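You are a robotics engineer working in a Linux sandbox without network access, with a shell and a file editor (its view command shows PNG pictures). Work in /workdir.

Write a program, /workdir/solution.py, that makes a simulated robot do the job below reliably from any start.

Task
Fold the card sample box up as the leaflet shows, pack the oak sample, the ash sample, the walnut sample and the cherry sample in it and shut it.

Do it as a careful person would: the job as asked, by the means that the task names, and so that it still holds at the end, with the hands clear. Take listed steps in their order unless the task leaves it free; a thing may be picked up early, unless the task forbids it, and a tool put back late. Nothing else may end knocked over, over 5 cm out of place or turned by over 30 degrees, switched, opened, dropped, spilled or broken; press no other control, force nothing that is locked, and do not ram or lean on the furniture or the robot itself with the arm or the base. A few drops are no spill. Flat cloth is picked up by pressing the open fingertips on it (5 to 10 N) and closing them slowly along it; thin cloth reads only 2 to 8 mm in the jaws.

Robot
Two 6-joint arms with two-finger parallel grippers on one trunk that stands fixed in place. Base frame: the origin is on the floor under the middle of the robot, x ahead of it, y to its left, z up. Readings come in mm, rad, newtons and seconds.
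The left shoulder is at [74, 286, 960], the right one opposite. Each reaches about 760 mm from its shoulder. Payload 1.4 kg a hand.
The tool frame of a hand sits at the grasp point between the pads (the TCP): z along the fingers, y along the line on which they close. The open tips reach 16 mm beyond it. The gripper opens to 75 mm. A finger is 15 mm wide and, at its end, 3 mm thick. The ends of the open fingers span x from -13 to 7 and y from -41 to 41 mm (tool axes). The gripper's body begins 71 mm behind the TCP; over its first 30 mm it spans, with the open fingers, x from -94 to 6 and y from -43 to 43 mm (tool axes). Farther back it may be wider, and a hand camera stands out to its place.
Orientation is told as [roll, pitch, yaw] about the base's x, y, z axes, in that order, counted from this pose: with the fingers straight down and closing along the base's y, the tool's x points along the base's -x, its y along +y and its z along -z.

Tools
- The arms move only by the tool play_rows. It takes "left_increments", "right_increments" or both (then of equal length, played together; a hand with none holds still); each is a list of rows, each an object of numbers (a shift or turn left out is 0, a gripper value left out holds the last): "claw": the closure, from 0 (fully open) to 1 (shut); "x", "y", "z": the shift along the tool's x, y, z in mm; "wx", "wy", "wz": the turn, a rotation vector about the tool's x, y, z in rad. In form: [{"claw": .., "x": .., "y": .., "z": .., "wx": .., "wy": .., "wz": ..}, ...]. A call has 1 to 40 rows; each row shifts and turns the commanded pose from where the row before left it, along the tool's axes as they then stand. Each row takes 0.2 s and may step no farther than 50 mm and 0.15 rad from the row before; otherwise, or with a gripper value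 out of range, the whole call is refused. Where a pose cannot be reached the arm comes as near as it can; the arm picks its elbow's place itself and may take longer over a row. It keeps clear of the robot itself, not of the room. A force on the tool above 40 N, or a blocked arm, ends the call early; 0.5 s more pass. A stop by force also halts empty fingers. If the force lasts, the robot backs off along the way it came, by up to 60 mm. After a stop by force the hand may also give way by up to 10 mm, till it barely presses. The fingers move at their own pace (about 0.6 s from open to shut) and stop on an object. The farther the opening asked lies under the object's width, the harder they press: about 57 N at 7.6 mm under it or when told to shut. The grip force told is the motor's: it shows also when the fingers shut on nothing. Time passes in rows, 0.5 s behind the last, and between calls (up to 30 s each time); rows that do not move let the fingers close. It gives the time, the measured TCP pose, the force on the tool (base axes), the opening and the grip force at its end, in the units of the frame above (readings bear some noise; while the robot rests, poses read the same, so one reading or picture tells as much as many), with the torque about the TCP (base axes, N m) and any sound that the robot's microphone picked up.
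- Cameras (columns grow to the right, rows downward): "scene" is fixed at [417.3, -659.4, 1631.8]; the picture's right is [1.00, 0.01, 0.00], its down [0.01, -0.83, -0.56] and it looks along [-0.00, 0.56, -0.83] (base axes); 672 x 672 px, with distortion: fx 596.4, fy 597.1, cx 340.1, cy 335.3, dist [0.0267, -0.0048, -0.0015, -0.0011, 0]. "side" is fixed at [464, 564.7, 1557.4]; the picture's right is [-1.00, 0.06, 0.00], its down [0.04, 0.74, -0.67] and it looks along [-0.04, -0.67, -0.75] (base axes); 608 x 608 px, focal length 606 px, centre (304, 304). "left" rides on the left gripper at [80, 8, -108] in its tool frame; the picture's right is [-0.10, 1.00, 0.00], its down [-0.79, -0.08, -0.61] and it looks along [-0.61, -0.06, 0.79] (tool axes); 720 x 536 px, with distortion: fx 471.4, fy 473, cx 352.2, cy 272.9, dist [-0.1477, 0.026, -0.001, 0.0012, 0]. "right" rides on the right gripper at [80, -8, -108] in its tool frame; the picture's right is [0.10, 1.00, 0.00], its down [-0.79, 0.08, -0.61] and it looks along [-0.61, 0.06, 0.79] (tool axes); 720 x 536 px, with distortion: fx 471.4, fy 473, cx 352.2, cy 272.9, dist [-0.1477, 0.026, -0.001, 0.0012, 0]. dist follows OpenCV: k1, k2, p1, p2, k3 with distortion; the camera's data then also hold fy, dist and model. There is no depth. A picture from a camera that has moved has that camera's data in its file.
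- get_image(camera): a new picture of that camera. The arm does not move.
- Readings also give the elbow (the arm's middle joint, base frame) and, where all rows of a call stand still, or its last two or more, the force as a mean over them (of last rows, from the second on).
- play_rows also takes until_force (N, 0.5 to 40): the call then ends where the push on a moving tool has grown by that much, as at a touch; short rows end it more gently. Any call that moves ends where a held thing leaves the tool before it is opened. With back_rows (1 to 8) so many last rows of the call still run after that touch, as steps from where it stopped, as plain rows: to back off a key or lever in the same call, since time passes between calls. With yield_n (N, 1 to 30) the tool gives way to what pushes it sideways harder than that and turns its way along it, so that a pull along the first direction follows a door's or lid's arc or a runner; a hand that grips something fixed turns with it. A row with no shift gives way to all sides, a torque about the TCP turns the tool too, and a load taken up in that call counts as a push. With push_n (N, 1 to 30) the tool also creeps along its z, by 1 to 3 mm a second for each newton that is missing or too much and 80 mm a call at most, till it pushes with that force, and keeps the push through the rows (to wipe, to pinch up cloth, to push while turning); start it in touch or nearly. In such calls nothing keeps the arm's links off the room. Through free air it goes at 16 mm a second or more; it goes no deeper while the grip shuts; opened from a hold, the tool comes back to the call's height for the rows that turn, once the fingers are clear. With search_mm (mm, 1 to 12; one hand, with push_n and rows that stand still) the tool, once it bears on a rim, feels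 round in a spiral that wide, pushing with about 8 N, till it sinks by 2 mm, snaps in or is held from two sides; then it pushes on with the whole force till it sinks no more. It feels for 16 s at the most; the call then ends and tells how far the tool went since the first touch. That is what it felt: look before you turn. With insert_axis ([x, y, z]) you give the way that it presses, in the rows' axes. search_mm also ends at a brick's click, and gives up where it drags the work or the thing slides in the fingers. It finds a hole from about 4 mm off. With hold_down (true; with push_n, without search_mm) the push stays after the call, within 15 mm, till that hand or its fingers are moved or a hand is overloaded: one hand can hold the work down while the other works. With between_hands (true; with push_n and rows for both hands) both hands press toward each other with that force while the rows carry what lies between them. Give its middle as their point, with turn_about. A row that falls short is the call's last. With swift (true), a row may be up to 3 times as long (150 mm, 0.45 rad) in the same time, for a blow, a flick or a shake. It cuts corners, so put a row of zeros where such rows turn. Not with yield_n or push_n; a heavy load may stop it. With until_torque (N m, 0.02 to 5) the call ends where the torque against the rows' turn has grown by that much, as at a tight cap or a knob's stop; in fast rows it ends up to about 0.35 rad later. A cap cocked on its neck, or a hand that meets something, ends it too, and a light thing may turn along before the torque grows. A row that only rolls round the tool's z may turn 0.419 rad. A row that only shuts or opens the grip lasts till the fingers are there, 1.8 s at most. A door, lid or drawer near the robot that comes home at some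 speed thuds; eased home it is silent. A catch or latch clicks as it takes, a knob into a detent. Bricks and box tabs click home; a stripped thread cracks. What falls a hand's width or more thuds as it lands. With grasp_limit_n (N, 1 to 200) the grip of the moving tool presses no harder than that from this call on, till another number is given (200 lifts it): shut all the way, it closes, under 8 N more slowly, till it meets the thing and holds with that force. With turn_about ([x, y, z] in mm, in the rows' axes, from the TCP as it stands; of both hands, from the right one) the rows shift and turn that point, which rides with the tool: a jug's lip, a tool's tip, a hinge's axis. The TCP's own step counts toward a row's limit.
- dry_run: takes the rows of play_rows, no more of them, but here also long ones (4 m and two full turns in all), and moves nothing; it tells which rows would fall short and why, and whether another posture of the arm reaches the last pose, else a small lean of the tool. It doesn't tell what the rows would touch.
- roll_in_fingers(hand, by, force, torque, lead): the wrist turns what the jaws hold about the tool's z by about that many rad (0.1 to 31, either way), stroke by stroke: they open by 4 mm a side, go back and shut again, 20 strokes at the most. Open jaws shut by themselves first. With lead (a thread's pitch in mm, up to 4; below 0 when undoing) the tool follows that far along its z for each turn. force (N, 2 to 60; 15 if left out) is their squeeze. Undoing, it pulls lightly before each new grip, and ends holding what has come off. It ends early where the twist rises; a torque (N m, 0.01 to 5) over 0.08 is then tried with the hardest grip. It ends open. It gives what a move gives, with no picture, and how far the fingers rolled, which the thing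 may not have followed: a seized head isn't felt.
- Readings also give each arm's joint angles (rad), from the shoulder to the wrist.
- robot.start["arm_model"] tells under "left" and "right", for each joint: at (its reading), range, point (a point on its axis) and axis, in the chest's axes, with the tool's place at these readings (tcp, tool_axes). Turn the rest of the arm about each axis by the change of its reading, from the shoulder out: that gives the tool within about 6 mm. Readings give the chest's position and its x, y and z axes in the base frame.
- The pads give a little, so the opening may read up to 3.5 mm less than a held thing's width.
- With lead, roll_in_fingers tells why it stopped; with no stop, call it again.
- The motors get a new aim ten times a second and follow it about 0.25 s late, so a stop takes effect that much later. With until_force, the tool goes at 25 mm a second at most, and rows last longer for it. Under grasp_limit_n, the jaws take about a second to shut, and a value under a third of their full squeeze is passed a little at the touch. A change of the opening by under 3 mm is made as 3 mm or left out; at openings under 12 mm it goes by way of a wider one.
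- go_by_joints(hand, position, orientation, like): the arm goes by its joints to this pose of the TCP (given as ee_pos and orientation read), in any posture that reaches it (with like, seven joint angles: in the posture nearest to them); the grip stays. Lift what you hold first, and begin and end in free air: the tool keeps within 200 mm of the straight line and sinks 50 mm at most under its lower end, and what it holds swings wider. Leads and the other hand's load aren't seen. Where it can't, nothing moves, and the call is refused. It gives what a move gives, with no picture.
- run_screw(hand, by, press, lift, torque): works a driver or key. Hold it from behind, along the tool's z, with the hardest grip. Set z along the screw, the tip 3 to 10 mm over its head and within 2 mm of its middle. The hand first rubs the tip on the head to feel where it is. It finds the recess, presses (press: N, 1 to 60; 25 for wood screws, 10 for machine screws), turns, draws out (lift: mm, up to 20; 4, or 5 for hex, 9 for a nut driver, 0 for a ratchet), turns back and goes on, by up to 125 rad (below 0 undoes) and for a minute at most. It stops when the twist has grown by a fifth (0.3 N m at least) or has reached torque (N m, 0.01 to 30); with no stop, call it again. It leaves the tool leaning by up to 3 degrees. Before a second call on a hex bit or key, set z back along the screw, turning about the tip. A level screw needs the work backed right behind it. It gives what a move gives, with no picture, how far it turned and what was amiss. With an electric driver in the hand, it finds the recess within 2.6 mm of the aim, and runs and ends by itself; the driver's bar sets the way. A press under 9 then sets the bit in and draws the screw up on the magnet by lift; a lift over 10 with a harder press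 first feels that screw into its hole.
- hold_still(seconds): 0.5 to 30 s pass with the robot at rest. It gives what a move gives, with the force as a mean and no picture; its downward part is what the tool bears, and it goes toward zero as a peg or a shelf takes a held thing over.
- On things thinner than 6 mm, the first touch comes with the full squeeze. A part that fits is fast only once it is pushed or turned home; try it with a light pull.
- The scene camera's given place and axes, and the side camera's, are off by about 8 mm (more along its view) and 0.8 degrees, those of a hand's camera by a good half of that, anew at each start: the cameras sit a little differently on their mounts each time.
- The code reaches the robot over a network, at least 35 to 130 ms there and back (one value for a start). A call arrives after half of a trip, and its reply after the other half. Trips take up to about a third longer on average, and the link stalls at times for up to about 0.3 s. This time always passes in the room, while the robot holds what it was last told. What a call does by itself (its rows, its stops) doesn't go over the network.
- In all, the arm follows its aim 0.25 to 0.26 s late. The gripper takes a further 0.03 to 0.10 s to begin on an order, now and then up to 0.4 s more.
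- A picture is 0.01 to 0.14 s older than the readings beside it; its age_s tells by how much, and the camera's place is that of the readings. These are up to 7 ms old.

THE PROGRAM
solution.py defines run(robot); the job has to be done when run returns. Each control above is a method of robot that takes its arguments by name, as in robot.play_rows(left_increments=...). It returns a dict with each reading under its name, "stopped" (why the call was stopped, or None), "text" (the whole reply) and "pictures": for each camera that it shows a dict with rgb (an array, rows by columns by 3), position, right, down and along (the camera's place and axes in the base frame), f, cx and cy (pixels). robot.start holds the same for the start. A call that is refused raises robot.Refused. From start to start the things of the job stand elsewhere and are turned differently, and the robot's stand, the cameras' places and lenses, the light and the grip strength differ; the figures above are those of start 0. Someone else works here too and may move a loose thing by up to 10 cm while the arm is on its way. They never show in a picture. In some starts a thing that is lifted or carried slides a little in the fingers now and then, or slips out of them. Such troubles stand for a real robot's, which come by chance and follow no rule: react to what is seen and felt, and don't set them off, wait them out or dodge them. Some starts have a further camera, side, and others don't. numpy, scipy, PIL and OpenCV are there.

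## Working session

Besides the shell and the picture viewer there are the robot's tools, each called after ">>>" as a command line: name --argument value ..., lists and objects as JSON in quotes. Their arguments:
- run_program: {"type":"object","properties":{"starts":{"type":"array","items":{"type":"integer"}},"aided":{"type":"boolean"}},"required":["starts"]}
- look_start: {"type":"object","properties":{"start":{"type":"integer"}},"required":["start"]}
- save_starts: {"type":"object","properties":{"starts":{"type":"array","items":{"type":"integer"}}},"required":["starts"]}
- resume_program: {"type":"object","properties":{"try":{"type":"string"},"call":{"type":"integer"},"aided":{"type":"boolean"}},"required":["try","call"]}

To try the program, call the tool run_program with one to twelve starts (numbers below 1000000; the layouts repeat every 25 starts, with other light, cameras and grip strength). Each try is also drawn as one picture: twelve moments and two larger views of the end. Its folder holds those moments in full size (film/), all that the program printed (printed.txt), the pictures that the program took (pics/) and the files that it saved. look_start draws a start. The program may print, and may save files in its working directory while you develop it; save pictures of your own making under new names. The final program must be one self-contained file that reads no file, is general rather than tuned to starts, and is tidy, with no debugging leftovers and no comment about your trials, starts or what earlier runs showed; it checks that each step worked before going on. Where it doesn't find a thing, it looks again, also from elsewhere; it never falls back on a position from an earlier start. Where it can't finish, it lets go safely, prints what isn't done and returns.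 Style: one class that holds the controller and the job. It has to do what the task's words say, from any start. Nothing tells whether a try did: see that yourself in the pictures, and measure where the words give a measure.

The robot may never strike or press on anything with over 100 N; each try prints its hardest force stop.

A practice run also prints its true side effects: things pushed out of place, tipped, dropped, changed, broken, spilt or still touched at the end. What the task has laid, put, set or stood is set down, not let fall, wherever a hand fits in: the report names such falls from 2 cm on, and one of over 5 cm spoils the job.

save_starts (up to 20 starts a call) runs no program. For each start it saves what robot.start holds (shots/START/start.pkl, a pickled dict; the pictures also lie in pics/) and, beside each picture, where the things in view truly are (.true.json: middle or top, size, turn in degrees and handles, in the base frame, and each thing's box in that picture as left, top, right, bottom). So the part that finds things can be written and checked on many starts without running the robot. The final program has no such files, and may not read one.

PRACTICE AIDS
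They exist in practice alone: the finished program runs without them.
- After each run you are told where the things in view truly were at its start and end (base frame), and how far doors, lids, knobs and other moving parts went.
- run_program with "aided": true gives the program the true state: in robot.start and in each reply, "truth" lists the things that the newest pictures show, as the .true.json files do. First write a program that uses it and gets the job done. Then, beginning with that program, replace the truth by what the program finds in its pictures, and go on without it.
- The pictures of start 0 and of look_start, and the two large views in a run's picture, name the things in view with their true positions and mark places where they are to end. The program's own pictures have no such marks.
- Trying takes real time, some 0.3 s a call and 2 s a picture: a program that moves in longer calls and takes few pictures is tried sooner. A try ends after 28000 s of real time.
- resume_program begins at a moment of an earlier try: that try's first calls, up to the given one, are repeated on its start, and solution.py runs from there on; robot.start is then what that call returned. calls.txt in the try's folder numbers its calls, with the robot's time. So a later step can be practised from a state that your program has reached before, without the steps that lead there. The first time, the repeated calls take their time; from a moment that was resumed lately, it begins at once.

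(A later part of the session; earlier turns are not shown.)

```bash
cd /workdir; cat src/7_samples.py; cat wrap.py; cat mk.sh; cat exp.py; cat ed.py
```

```text
    # ------------------------------------------------------------------ handling the samples

    @staticmethod
    def grasp(place, turn, lean, height=0, gap=None):
        """The jaws around a sample, the camera side `turn` from its label, the fingers leaning away from that."""
        side = heading(place[2] + turn)
        point = np.r_[place[:2], TABLE + 3.5 + 6 * sin(lean) + height]
        return Way(tool_pose(point, -UP * cos(lean) - side * sin(lean), side), gap)

    def choose_grasp(self, hand, place, turns, leans):
        to_shoulder = self.arms[hand].points[0] - np.r_[place[:2], TABLE]
        for lean in leans:
            for turn in sorted(turns, key=lambda turn: -heading(place[2] + turn) @ to_shoulder):
                if self.reaches(hand, self.grasp(place, turn, lean), 2):
                    return turn, lean
        return None

    def hover(self, hand, wood, turns, leans):
        """Go over a sample and follow it until it lies where it is expected; give the grasp, if one reaches."""
        for _ in range(4):
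            expected = self.samples[wood]
            grasp = self.choose_grasp(hand, expected, turns, leans)
            if grasp is None:
                break
            self.travel(hand, self.grasp(expected, *grasp, 80, 75))
            score, place = self.spot(self.photo(hand), wood, expected[:2])
            if score < 0.74:
                self.find_samples([wood])
                continue
            self.samples[wood] = place
            if size(place[:2] - expected[:2]) < 20 and abs(wrap(place[2] - expected[2])) < 15:
                return grasp
        return None

    def transfer(self, hand, wood, grasp, goal, floor=0):
        """Take a sample and set it down with the camera side as `goal` says; tell whether it got there."""
        place, (turn, lean) = self.samples[wood], grasp
        width, goal = SAMPLE[0 if turn % 180 else 1], goal - (0, 0, turn)

        def grips():
            return abs(self.read_gap(hand) - width) < 6

        self.move({hand: self.grasp(place, *grasp, 28, 75)})
        self.servo({hand: self.grasp(place, *grasp, 0, 75)}, step=14)
        self.move({hand: [self.grasp(place, *grasp, 0, 0)] * 6}, grasp_limit_n=200)
        self.way_back[hand] = self.grasp(place, *grasp)
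        if grips():
            self.move({hand: self.grasp(place, *grasp, 35)}, step=12)
        if grips():
            self.travel(hand, self.grasp(goal, *grasp, floor + 28))
        if not grips():
            raise RuntimeError(f'the {wood} sample is not in the jaws')
        self.servo({hand: self.grasp(goal, *grasp, floor + 24)})
        self.servo({hand: self.grasp(goal, *grasp, floor)}, step=8, settle=1)
        arrived, gap = grips(), width + (6 if floor else 16)
        del self.way_back[hand]
        self.move({hand: [self.grasp(goal, *grasp, floor, gap)] * 3 + [self.grasp(goal, *grasp, 75, gap)]})
        self.samples[wood] = np.r_[goal[:2], wrap(goal[2])]
        return arrived

    def room_at(self, point, places):
        """How far a point is from the ground that the box covers on its way through these places."""
        hull = cv2.convexHull(np.float32(np.concatenate([self.corners(place)[:, :2] for place in places])))
        return -cv2.pointPolygonTest(hull, tuple(map(float, point[:2])), True)

    def sweep(self):
        return [self.toward_home(part) for part in (0, 0.5, 1)]

    def set_aside(self, hand, wood):
        """Move a sample to a free spot near this hand's shoulder, clear of the box and of its working place."""
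        grasp = self.hover(hand, wood, (0, 90, 180, 270), range(6, 43, 6))
        if grasp is None:
            raise RuntimeError(f'the {wood} sample is out of reach')
        shoulder, sweep = self.arms[hand].points[0], self.sweep()
        others = np.array([place[:2] for other, place in self.samples.items() if other != wood])
        middle = np.array([420, 1.3 * shoulder[1]])
        for spot in sorted(self.grid(middle, (90, 120), 15)[..., :2].reshape(-1, 2), key=lambda spot: size(spot - middle)):
            goal = np.r_[spot, np.degrees(np.arctan2(*(shoulder[:2] - spot)[::-1]))]
            if (spot[0] > self.table_edge + 55 and size(others - spot).min() > 100 and self.room_at(spot, sweep) > 75
                    and self.reaches(hand, self.grasp(goal, 0, grasp[1]), 2)):
                self.transfer(hand, wood, grasp, goal)
                return
        raise RuntimeError(f'there is no free spot for the {wood} sample')

    def hand_for(self, wood):
        """Each hand sees to the two samples on its own side."""
        return 'left' if sorted(self.samples, key=lambda other: self.samples[other][1]).index(wood) > 1 else 'right'

    def make_room(self, wood):
        hand = self.hand_for(wood)

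        def clear():
            place = self.samples[wood]
            return self.room_at(place, self.sweep()) > 45 and self.room_at(place, [self.home]) > 65

        def check():
            self.find_samples([wood])

        self.step(f'moving the {wood} sample out of the way', clear, lambda _: self.set_aside(hand, wood), check)

    def pack(self, hand, wood, u):
        """Set a sample on the floor of the box, its long side across, in this hand's half."""
        v, lean = (-23, 8) if hand == self.front else (30, 21)

        def slot():
            return np.r_[carry(self.box_frame(), (u, v, 0))[:2], self.place[2] + 90 * self.mirror]

        def put_in(_):
            grasp = self.hover(hand, wood, (0, 180), [lean])
            if grasp is None:
                self.set_aside(hand, wood)
            else:
                self.transfer(hand, wood, grasp, slot(), CARD)

        def check():
            if size(self.samples[wood][:2] - slot()[:2]) < 10:
                score, place = self.spot(self.photo(hand), wood, slot()[:2], 18, CARD + SAMPLE[2])
                print('in box', wood, score, place - slot() if place is not None else None)
                self.packed.add(wood)
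            else:
                self.find_samples([wood])
            self.look()

        self.step(f'packing the {wood} sample', lambda: wood in self.packed, put_in, check, tries=6)
"""dev wrapper round final.BoxPacker: truth logging/override, trace, checkpoints"""
import os,re,pickle,shutil,time,traceback,copy
os.environ['OMP_NUM_THREADS']=os.environ['OPENBLAS_NUM_THREADS']='1'
import numpy as np,cv2
cv2.setNumThreads(1)
import final
from final import *
np.set_printoptions(precision=1,suppress=True,linewidth=200)
SHORT={n:''.join(w[0] for w in n.split()) for n in HINGES}; SHORT.update({'far side':'fs','flap':'flap','lid':'lid','far wing':'Fw','near wing':'Nw'})
I=lambda v:str(np.round(v).astype(int).tolist()).replace(' ','')
def tname(n,mirror):
    far,near=('right','left')[::mirror]
    return {'flap':'lid flap'}.get(n,n.replace('wing','lid wing').replace('far',far).replace('near',near))
class Proxy:
    def __init__(s,robot): s.r=robot; s.start=robot.start; s.Refused=robot.Refused; s.T={}; s.seen=set(); s.calls=0; s.dev=None; s.note(robot.start)
    def note(s,r):
        for l in r.get('text','').split('\n'):
            if re.search('sound|click|hear|thud|micro',l): print('   SOUND',s.calls,l[:150],[k for k in r if 'hear' in k])
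        if r.get('stopped') or any('reach' in k for k in r): print('   STOP',s.calls,r.get('stopped'),[(k,r[k]) for k in r if 'reach' in k],r.get('text','')[:200].replace('\n','/'))
        if 'truth' not in r: return
        s.seen=set()
        for t in r['truth']:
            n=t['name'].replace('card sample box','').strip(); o=s.T.get(n); s.T[n]=t; s.seen.add(n)
            if o and (n=='' or 'sample' in n) and s.dev and size(np.subtract(o['centre'],t['centre']))>20 and s.dev.act not in('slide','transfer'): print('   JUMP',n or 'box',I(o['centre']),I(t['centre']),'call',s.calls,s.dev.act)
    def __getattr__(s,name):
        def call(**kw):
            r=getattr(s.r,name)(**kw); s.calls+=1; s.note(r)
            if s.dev and 'left_ee_pos' in r: s.dev.reading=r; s.dev.trace()
            if name=='get_image': r['pictures'][kw['camera']]['call']=s.calls
            return r
        return call
class Dev(BoxPacker):
    vision=False; fake=False; stop=None; act=''
    def __init__(s,robot,ck=None):
        p=Proxy(robot); s.G=np.eye(4); s.count=0; s.skip=0; s.depth=0; s.looks=0; s.t0=time.time()
        if ck:
            o=pickle.load(open(ck,'rb')); p.T,p.calls=o.pop('T'),o.pop('calls'); p.start=dict(robot.start,pictures=o.pop('cams')); s.__dict__.update(o); s.skip=s.count; s.count=0; s.t0=time.time()
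            s.robot=p; s.troubles=(RuntimeError,robot.Refused); print('resumed at call',p.calls)
            if 'left_ee_pos' in robot.start and not s.fake: assert np.allclose(robot.start['left_ee_pos'],s.reading['left_ee_pos'],atol=3),'wrong checkpoint'
        else: super().__init__(p)
        p.dev=s
        if not s.fake: shutil.copy('/workdir/final.py','final_used.py')
    def true_place(s):
        T=s.robot.T; b=T['']; a=np.radians(b['yaw']); c=complex(*b['centre'][:2]); seen=s.robot.seen
        pv={'left side':(-91.6,0),'right side':(91.6,0),'front wall':(0,-76.6),'back wall':(0,76.6)}; flat=lambda n:n in seen and abs(T[n]['now'])<3
        if flat('back wall'): pv['lid']=(0,124.5)
        if flat('back wall') and flat('lid'): pv['lid flap']=(0,267.6)
        if flat('front wall'): pv['wall top']=(0,-124.5)
        A=np.array([complex(*p) for n,p in pv.items() if n in seen]+[0]); Z=np.array([complex(*T[n]['pivot'][:2]) for n in pv if n in seen]+[c])
        if len(A)>=4: a=np.angle(((Z-Z.mean())*np.conj(A-A.mean())).sum()); c=Z.mean()-A.mean()*np.exp(1j*a)
        return s.mine(np.array([c.real,c.imag,np.degrees(a)+90]))
    def mine(s,p): return np.r_[carry(s.G,[p[0],p[1],0])[:2],wrap(p[2]+np.degrees(np.arctan2(s.G[1,0],s.G[0,0])))]
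    def true_angles(s): return {n:float(s.robot.T.get(tname(n,s.mirror),{}).get('now',0)) for n in HINGES}
    def true_sample(s,w): t=s.robot.T[w+' sample']; return s.mine([*t['centre'][:2],t['yaw']-90])
    def ang(s,A,seen=False): return ' '.join('%s=%.0f'%(SHORT[n],a) for n,a in A.items() if abs(a)>1.5 and (not seen or tname(n,s.mirror) in s.robot.seen))
    def trace(s):
        if s.fake or '' not in s.robot.T or not hasattr(s,'doing'): return
        B=s.box_frame(); o=[]
        for h in(s.front,s.rear):
            a=s.arms[h]; w=a.way; T=s.true_pose(h); q=s.read_joints(h); J=s.jacobian(h,q,w.at)[1][:3]/1000
            F=np.linalg.lstsq(J.T/(STIFFNESS*FRICTION)[:,None],(a.sent_joints-q)/FRICTION,rcond=None)[0]; R=B[:3,:3].T
            o.append('p%s e%s F%s w%s g%.0f/%.0f'%(I(carry(invert(B),carry(w.pose,w.at))),I(R@(carry(T,w.at)-carry(w.pose,w.at))),I(R@F),I(R@(w.force+a.extra)),s.read_gap(h),s.reading[h+'_grasp_force']))
        p=s.true_place()
        with open('trace.txt','a') as f: print(s.robot.calls,s.act,'|',' | '.join(o),'| box',I(np.r_[carry(invert(B),[*p[:2],0])[:2],wrap(p[2]-s.place[2])]),s.robot.T[''].get('tilt') or '',s.ang(s.true_angles(),True),file=f)
    def survey(s):
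        if s.skip: return
        super().survey()
        if '' in s.robot.T: print('edge %d home %s'%(s.table_edge,I(s.home)),'samples err',[I(np.r_[(p-s.true_sample(w))[:2],wrap((p-s.true_sample(w))[2])]) for w,p in s.samples.items() if w+' sample' in s.robot.T])
        s.count=0; s.save('survey')
    def sight_blank(s,*a):
        if a[0]==6: return super().sight_blank(*a)
        s.count+=1
        if s.count<=s.skip: return
        s.act='sight'; super().sight_blank(*a); s.save('sighted')
    def calibrate(s):
        super().calibrate(); o=''
        if '' in s.robot.T: s.G=np.eye(4); p=s.true_place(); s.G=s.box_frame()@invert(s.box_frame(p)); o='place err %s'%(s.place-p)
        for h in HANDS:
            E=np.array([difference(x.view.pose,s.camera_pose(x.view)) for x in s.sightings if x.view.camera==h]); o+=' | %s n%d res %s cam %s'%(h[0],len(E),np.median(abs(E[:,:3]),0),s.arms[h].error[12:15])
        print('calib',o)
        pickle.dump([(s.light(x.view),x.doubt,x.seen,x.round,x.place) for x in s.sightings],open('sightings.pkl','wb'))
    @staticmethod
    def light(v): return SimpleNamespace(**{k:x for k,x in vars(v).items() if k not in('colour','card','brown','lens')},lens={k:x for k,x in v.lens.items() if k!='rgb'})
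    def track(s,views,hinges):
        if '' not in s.robot.T: return super().track(views,hinges)
        place,A=s.true_place(),s.true_angles(); s.looks+=1
        pickle.dump(dict(views=[s.light(v) for v in views],colour=s.table_colour,prior=(s.place.copy(),dict(s.angles)),true=(place,A),hinges=hinges,mirror=s.mirror,doing=s.doing,act=s.act,home=s.home,packed=set(s.packed)),open('look_%02d.pkl'%s.looks,'wb'))
        ch={n:a for n,a in A.items() if abs(a-s.told.get(n,0))>2.5} if hasattr(s,'told') else A; s.told=A
        o='%d %s> %s %s'%(s.robot.calls,s.act,I(np.r_[(place-s.home)[:2],wrap(place[2]-s.home[2])]),' '.join('%s=%.0f'%(SHORT[n],a) for n,a in ch.items() if abs(a)>1.5 or hasattr(s,'first')))
        s.first=1
        if s.vision:
            super().track(views,hinges); o+=' | err %s %s'%(np.r_[(s.place-place)[:2],wrap(s.place[2]-place[2])],' '.join('%s%+.0f'%(SHORT[n],s.angles[n]-a) for n,a in A.items() if abs(s.angles[n]-a)>3.5))
        else: s.place,s.angles=place,A
        print(o)
    def step(s,doing,*a,**k):
        if s.depth: return super().step(doing,*a,**k)
        s.count+=1
        if s.count<=s.skip: return
        if s.stop and s.stop in doing: raise KeyboardInterrupt
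        s.depth=1; n=s.robot.calls
        try: super().step(doing,*a,**k)
        finally: s.depth=0
        if s.robot.calls>n: s.save(doing)
    def save(s,doing):
        if s.fake: return
        o={k:v for k,v in s.__dict__.items() if k not in('robot','troubles')}; o['reading']={k:v for k,v in s.reading.items() if k!='pictures'}
        o['sightings']=[SimpleNamespace(**dict(vars(x),view=s.light(x.view))) for x in s.sightings]
        if doing=='survey': o['count']=1e-9
        pickle.dump(dict(o,T=s.robot.T,calls=s.robot.calls,cams=dict.fromkeys(s.robot.start['pictures'])),open('ck_%04d.pkl'%s.robot.calls,'wb'))
        with open('steps.txt','a') as f: print(s.robot.calls,doing,'%.0fs'%(time.time()-s.t0),file=f)
    def back_off(s):
        print('   back_off at call',s.robot.calls,s.act); super().back_off()
def _tag(name):
    def f(s,*a,**k):
        s.act=name; return getattr(super(Dev,s),name)(*a,**k)
    setattr(Dev,name,f)
for n in 'slide pinch fold_side fold_ear right_side raise_front lock_front fold_wing fold_flap break_back raise_back shut transfer hover'.split(): _tag(n)
def go(robot,cks=None,cls=None,**kw):
    st=int(re.search(r'start(\d+)',os.getcwd()).group(1)) if 'start' in os.getcwd() else -1; ck=(cks or {}).get(st)
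    for k,v in kw.items(): setattr(Dev,k,v)
    import sys; out=sys.stdout; sys.stdout=open('log.txt','w',buffering=1)
    Dev.st=st; s=(cls or Dev)(robot,ck and '/workdir/runs/%03d_start%d/ck_%04d.pkl'%(ck[0],st,ck[1]))
    try: s.finish()
    except KeyboardInterrupt: print('stop')
    except Exception: print(traceback.format_exc()[-1200:])
    print('calls',s.robot.calls,'real %.0f s cpu %.0f s'%(time.time()-s.t0,time.process_time())); sys.stdout=out; print(s.doing)
# sh mk.sh 'cls=Exp,cks={..}' : build final.py and write the dev solution.py
cd /workdir && sh build.sh && printf "import sys\nsys.path.insert(0,'/workdir')\nfrom wrap import go\nfrom exp import *\n\n\ndef run(robot):\n    go(robot,$1)\n" > solution.py && cd /tmp && python3 -c "import runpy; runpy.run_path('/workdir/solution.py')['run']" && echo ok
from wrap import *
VAR={'E':(1,14),'F':(5,14),'G':(1,19),'H':(-3,14)}
class Exp(Dev):
    n=0
    def variant(s):
        s.key='EFGH'[(s.st+s.n)%4]; s.n+=1; return VAR[s.key]
    def move(s,ways,*a,**k):
        super().move(ways,*a,**k)
        if k.get('turn')==0.03: h=next(iter(ways)); s.plog.append('%.0f:%.1f/%.0f'%(s.true_angles()[s.pname],s.read_gap(h),s.reading[h+'_grasp_force']))
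    def pinch(s,hand,name,*a):
        s.plog=[]; s.pname=name; super().pinch(hand,name,*a); print('  P',s.key,name,'from %.0f'%s.angles[name],*s.plog)
def rep(f,a,b):
    f='/workdir/'+f; t=open(f).read(); assert t.count(a)==1,(f,t.count(a),a[:60]); open(f,'w').write(t.replace(a,b))
def func(f,name,new):
    import re
    f='/workdir/'+f; t=open(f).read(); m=re.search(r'^    (@staticmethod\n    )?def %s\(.*?(?=^    def |^    @|^    # ----|\Z|^\S)'%name,t,re.S|re.M); assert m,name
    open(f,'w').write(t[:m.start()]+(new.strip('\n')+'\n\n' if new.strip() else '')+t[m.end():])
```

```bash
cd /workdir; grep -E "break_back|raise_back|Stopped|Not fin" runs/061_start19/log.txt | cut -c1-200 | head -20; echo; grep -E "slide>" runs/061_start*/log.txt | cut -c6-70 | head -50; echo; ls runs/06[01]_start*/look_*.pkl | wc -l; ls runs | tail -20 | tr '\n' ' '
```

```text
Stopped while setting the near side upright: right hand out of reach, approached as far as the arm can
910 break_back> [-1,19,-3] bw=8 lid=16 flap=51 fbe=82
950 raise_back> [-1,19,-3] lid=24 flap=56
990 raise_back> [-1,19,-3] lid=30
1028 raise_back> [-1,20,-3] lid=34
Stopped while raising the back wall: left hand out of reach, approached as far as the arm can
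   back_off at call 1059 raise_back
1070 raise_back> [-12,6,-3] lid=37
Not finished: gave up while raising the back wall (4 tries did not do it); this and the later steps are not done.
   back_off at call 1070 raise_back

061_start1/log.txt:153 slide> [15,24,0] 
061_start1/log.txt:173 slide> [3,3,0] 
061_start12/log.txt:99 slide> [8,-5,1] 
061_start12/log.txt:192 slide> [2,0,0] 
061_start12/log.txt:753 slide> [4,-2,0] 
061_start19/log.txt:103 slide> [-10,10,-4] 
061_start19/log.txt:192 slide> [2,2,0] 
061_start19/log.txt:523 slide> [-6,-5,0] 
061_start19/log.txt:562 slide> [1,5,0] 
061_start23/log.txt:170 slide> [16,-2,-7] 
061_start23/log.txt:193 slide> [5,3,0] 
061_start23/log.txt:885 slide> [4,3,2] 
061_start23/log.txt:909 slide> [-179,-263,133] 
061_start23/log.txt:918 slide> [-179,-263,133] 
061_start23/log.txt:927 slide> [-179,-263,133] 
061_start23/log.txt:936 slide> [-179,-263,133] 
061_start23/log.txt:945 slide> [-179,-263,133] 
061_start23/log.txt:954 slide> [-179,-263,133] 
061_start23/log.txt:963 slide> [-179,-263,133] 
061_start23/log.txt:972 slide> [-179,-263,133] 
061_start23/log.txt:981 slide> [-179,-263,133] 
061_start23/log.txt:990 slide> [-179,-263,133] 
061_start23/log.txt:999 slide> [-179,-263,133] 
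061_start23/log.txt:1008 slide> [-179,-263,133] 
061_start23/log.txt:1017 slide> [-179,-263,133] 
061_start23/log.txt:1026 slide> [-179,-263,133] 
061_start23/log.txt:1035 slide> [-179,-263,133] 
061_start23/log.txt:1044 slide> [-179,-263,133] 
061_start23/log.txt:1053 slide> [-179,-263,133] 
061_start23/log.txt:1062 slide> [-179,-263,133] 
061_start23/log.txt:1071 slide> [-179,-263,133] 
061_start23/log.txt:1080 slide> [-179,-263,133] 
061_start23/log.txt:1089 slide> [-179,-263,133] 
061_start23/log.txt:1098 slide> [-179,-263,133] 
061_start23/log.txt:1107 slide> [-179,-263,133] 
061_start23/log.txt:1116 slide> [-179,-263,133] 
061_start23/log.txt:1125 slide> [-179,-263,133] 
061_start23/log.txt:1134 slide> [-179,-263,133] 
061_start23/log.txt:1143 slide> [-179,-263,133] 
061_start23/log.txt:1152 slide> [-179,-263,133] 
061_start23/log.txt:1161 slide> [-179,-263,133] 
061_start23/log.txt:1170 slide> [-179,-263,133] 
061_start23/log.txt:1179 slide> [-179,-263,133] 
061_start23/log.txt:1188 slide> [-179,-263,133] 
061_start23/log.txt:1197 slide> [-179,-263,133] 
061_start23/log.txt:1206 slide> [-179,-263,133] 
061_start23/log.txt:1215 slide> [-179,-263,133] 
061_start23/log.txt:1224 slide> [-179,-263,133] 
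061_start23/log.txt:1233 slide> [-179,-263,133] 
061_start23/log.txt:1242 slide> [-179,-263,133] 

411
053_start12 054_start12 055_start12 056_start12 057_start12 058_start0 058_start23 058_start4 060_start1 060_start12 060_start19 060_start2 060_start5 060_start8 061_start1 061_start12 061_start19 061_start23 061_start3 061_start8 
```

```bash
cd /workdir; cat runs/061_start3/log.txt | grep -v "^  P\|SOUND" | cut -c1-170; cat ov.py; ls runs/061_start3/pics | head -5; ls runs/061_start3/pics | wc -l
```

```text
calib place err [ 2.3  0.5 -0.2] | l n4 res [0.1 0.7 0.2] cam [-0.7  1.6 -6.7] | r n6 res [0.4 0.3 0.4] cam [-0.5  0.5  6.9]
edge 263 home [388,-115,93] samples err ['[-2,0,0]', '[-4,0,0]', '[-2,-1,0]', '[-4,0,0]']
97 slide> [6,7,1] 
calib place err [ 1.7 -0.3 -0. ] | l n13 res [0.6 0.8 0.4] cam [-0.8  1.7 -6.4] | r n15 res [0.4 0.4 0.4] cam [-0.5  0.6  7.2]
165 pinch> [8,6,1] 
   STOP 180 stopped in row 4 (right hand): the held thing left the tool; the commanded pose is now the measured one [] clock: 363.5/left_ee_pos: [326.3, 185.0, 931.6]/lef
187 pinch> [7,5,1] fs=13
207 slide> [6,4,1] 
228 pinch> [5,4,1] ns=12
269 fold_side> [5,4,0] fs=81 ffe=-2
310 fold_side> [10,7,4] ns=79 nfe=-3 nbe=-3
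344 fold_side> [10,8,4] ns=86 nfe=-16 nbe=-16
378 fold_ear> [10,8,4] fs=72 fbe=78
405 fold_ear> [9,8,4] fs=67 fbe=89
446 fold_ear> [9,8,4] ns=75 nbe=86
482 fold_ear> [9,8,4] fs=70 ffe=89
517 fold_ear> [9,9,4] ns=73 nfe=80
546 fold_ear> [10,9,4] nfe=91
567 pinch> [12,10,5] iw=16
591 right_side> [12,11,4] fs=82
618 right_side> [12,11,4] ns=86
664 raise_front> [13,12,4] fw=52 wt=24 iw=40
715 lock_front> [13,13,4] fw=89 wt=90 iw=89 fs=89 ns=89
731 pinch> [15,14,4] 
751 slide> [11,4,3] 
772 pinch> [12,5,2] Fw=17
813 fold_wing> [14,7,4] Fw=96
831 slide> [11,1,2] 
851 slide> [11,1,2] 
871 slide> [11,1,2] 
891 slide> [11,1,2] 
911 slide> [11,1,2] 
931 slide> [11,1,2] 
951 slide> [11,1,2] 
Stopped while creasing the near wing: 7 tries did not do it
   back_off at call 951 slide
960 slide> [11,1,2] 
980 slide> [7,1,1] 
999 pinch> [7,1,1] Nw=16
1041 fold_wing> [5,2,0] Nw=94
1060 pinch> [5,4,0] flap=18 Fw=89
1094 fold_flap> [5,4,0] flap=63
1128 break_back> [5,5,0] bw=18 flap=54
1165 raise_back> [5,5,0] bw=36
1196 transfer> [4,4,0] 
   STOP 1204 stopped in row 7 (right hand): the held thing left the tool; the commanded pose is now the measured one [] clock: 1948.5/left_ee_pos: [325.4, 185.1, 932.6]/l
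Stopped while packing the oak sample: the oak sample is not in the jaws
   back_off at call 1205 transfer
1221 transfer> [4,4,0] 
in box oak 0.5012318 [-1.   0.  -0.7]
1240 transfer> [4,5,0] 
Stopped while packing the ash sample: the ash sample is not in the jaws
   back_off at call 1248 transfer
1264 transfer> [4,5,0] 
in box ash 0.5603074 [ 1.   0.  -0.8]
1283 transfer> [4,5,0] 
in box cherry 0.5640753 [   2.     1.  -180.8]
1306 transfer> [4,5,0] 
in box walnut 0.44359517 [ 0.   3.  -2.8]
1329 transfer> [4,5,0] 
1396 shut> [3,5,-1] bw=88 lid=95 flap=85 nbe=90
The box is folded, packed and shut.
calls 1396 real 2794 s cpu 73 s
"""helpers: load saved light views, draw overlays"""
import glob,pickle,sys,numpy as np,cv2
from wrap import *
from PIL import Image
def load(s,d,v):
    v=copy.copy(v); calls=[int(l.split()[0]) for l in open(d+'/calls.txt') if 'get_image' in l]
    pics=sorted(glob.glob(d+'/pics/*.png'),key=lambda f:int(os.path.basename(f).split('_')[0])); f=[pics[calls.index(v.lens['call'])-len(calls)]]; assert v.camera in f[0][-10:]
    v.lens=dict(v.lens,rgb=np.array(Image.open(f[0]).convert('RGB'))); s.read_colours(v); return v
def draw(s,v,place,angles,col=(0,255,0),im=None,k=1):
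    im=cv2.resize(np.ascontiguousarray(v.lens['rgb']),None,fx=k,fy=k,interpolation=cv2.INTER_CUBIC) if im is None else im
    r=s.contours(v,s.posed(place,angles),PANELS)
    for p,o in zip(r.pixels,r.outer): cv2.circle(im,tuple(np.int32(((p+.5)*k-.5)*16)),14,col if o else (255,0,255),-1,cv2.LINE_AA,4)
    return im
def save(ims,cols=2,f='v/a.png'):
    h=max(i.shape[0] for i in ims); w=max(i.shape[1] for i in ims); ims=[np.pad(i,((0,h-i.shape[0]),(0,w-i.shape[1]),(0,0))) for i in ims]
    ims+=[ims[0]*0]*(-len(ims)%cols); Image.fromarray(np.vstack([np.hstack(ims[i:i+cols]) for i in range(0,len(ims),cols)])).save(f)
000_left.json
000_left.png
000_right.json
000_right.png
000_scene.json
436
```

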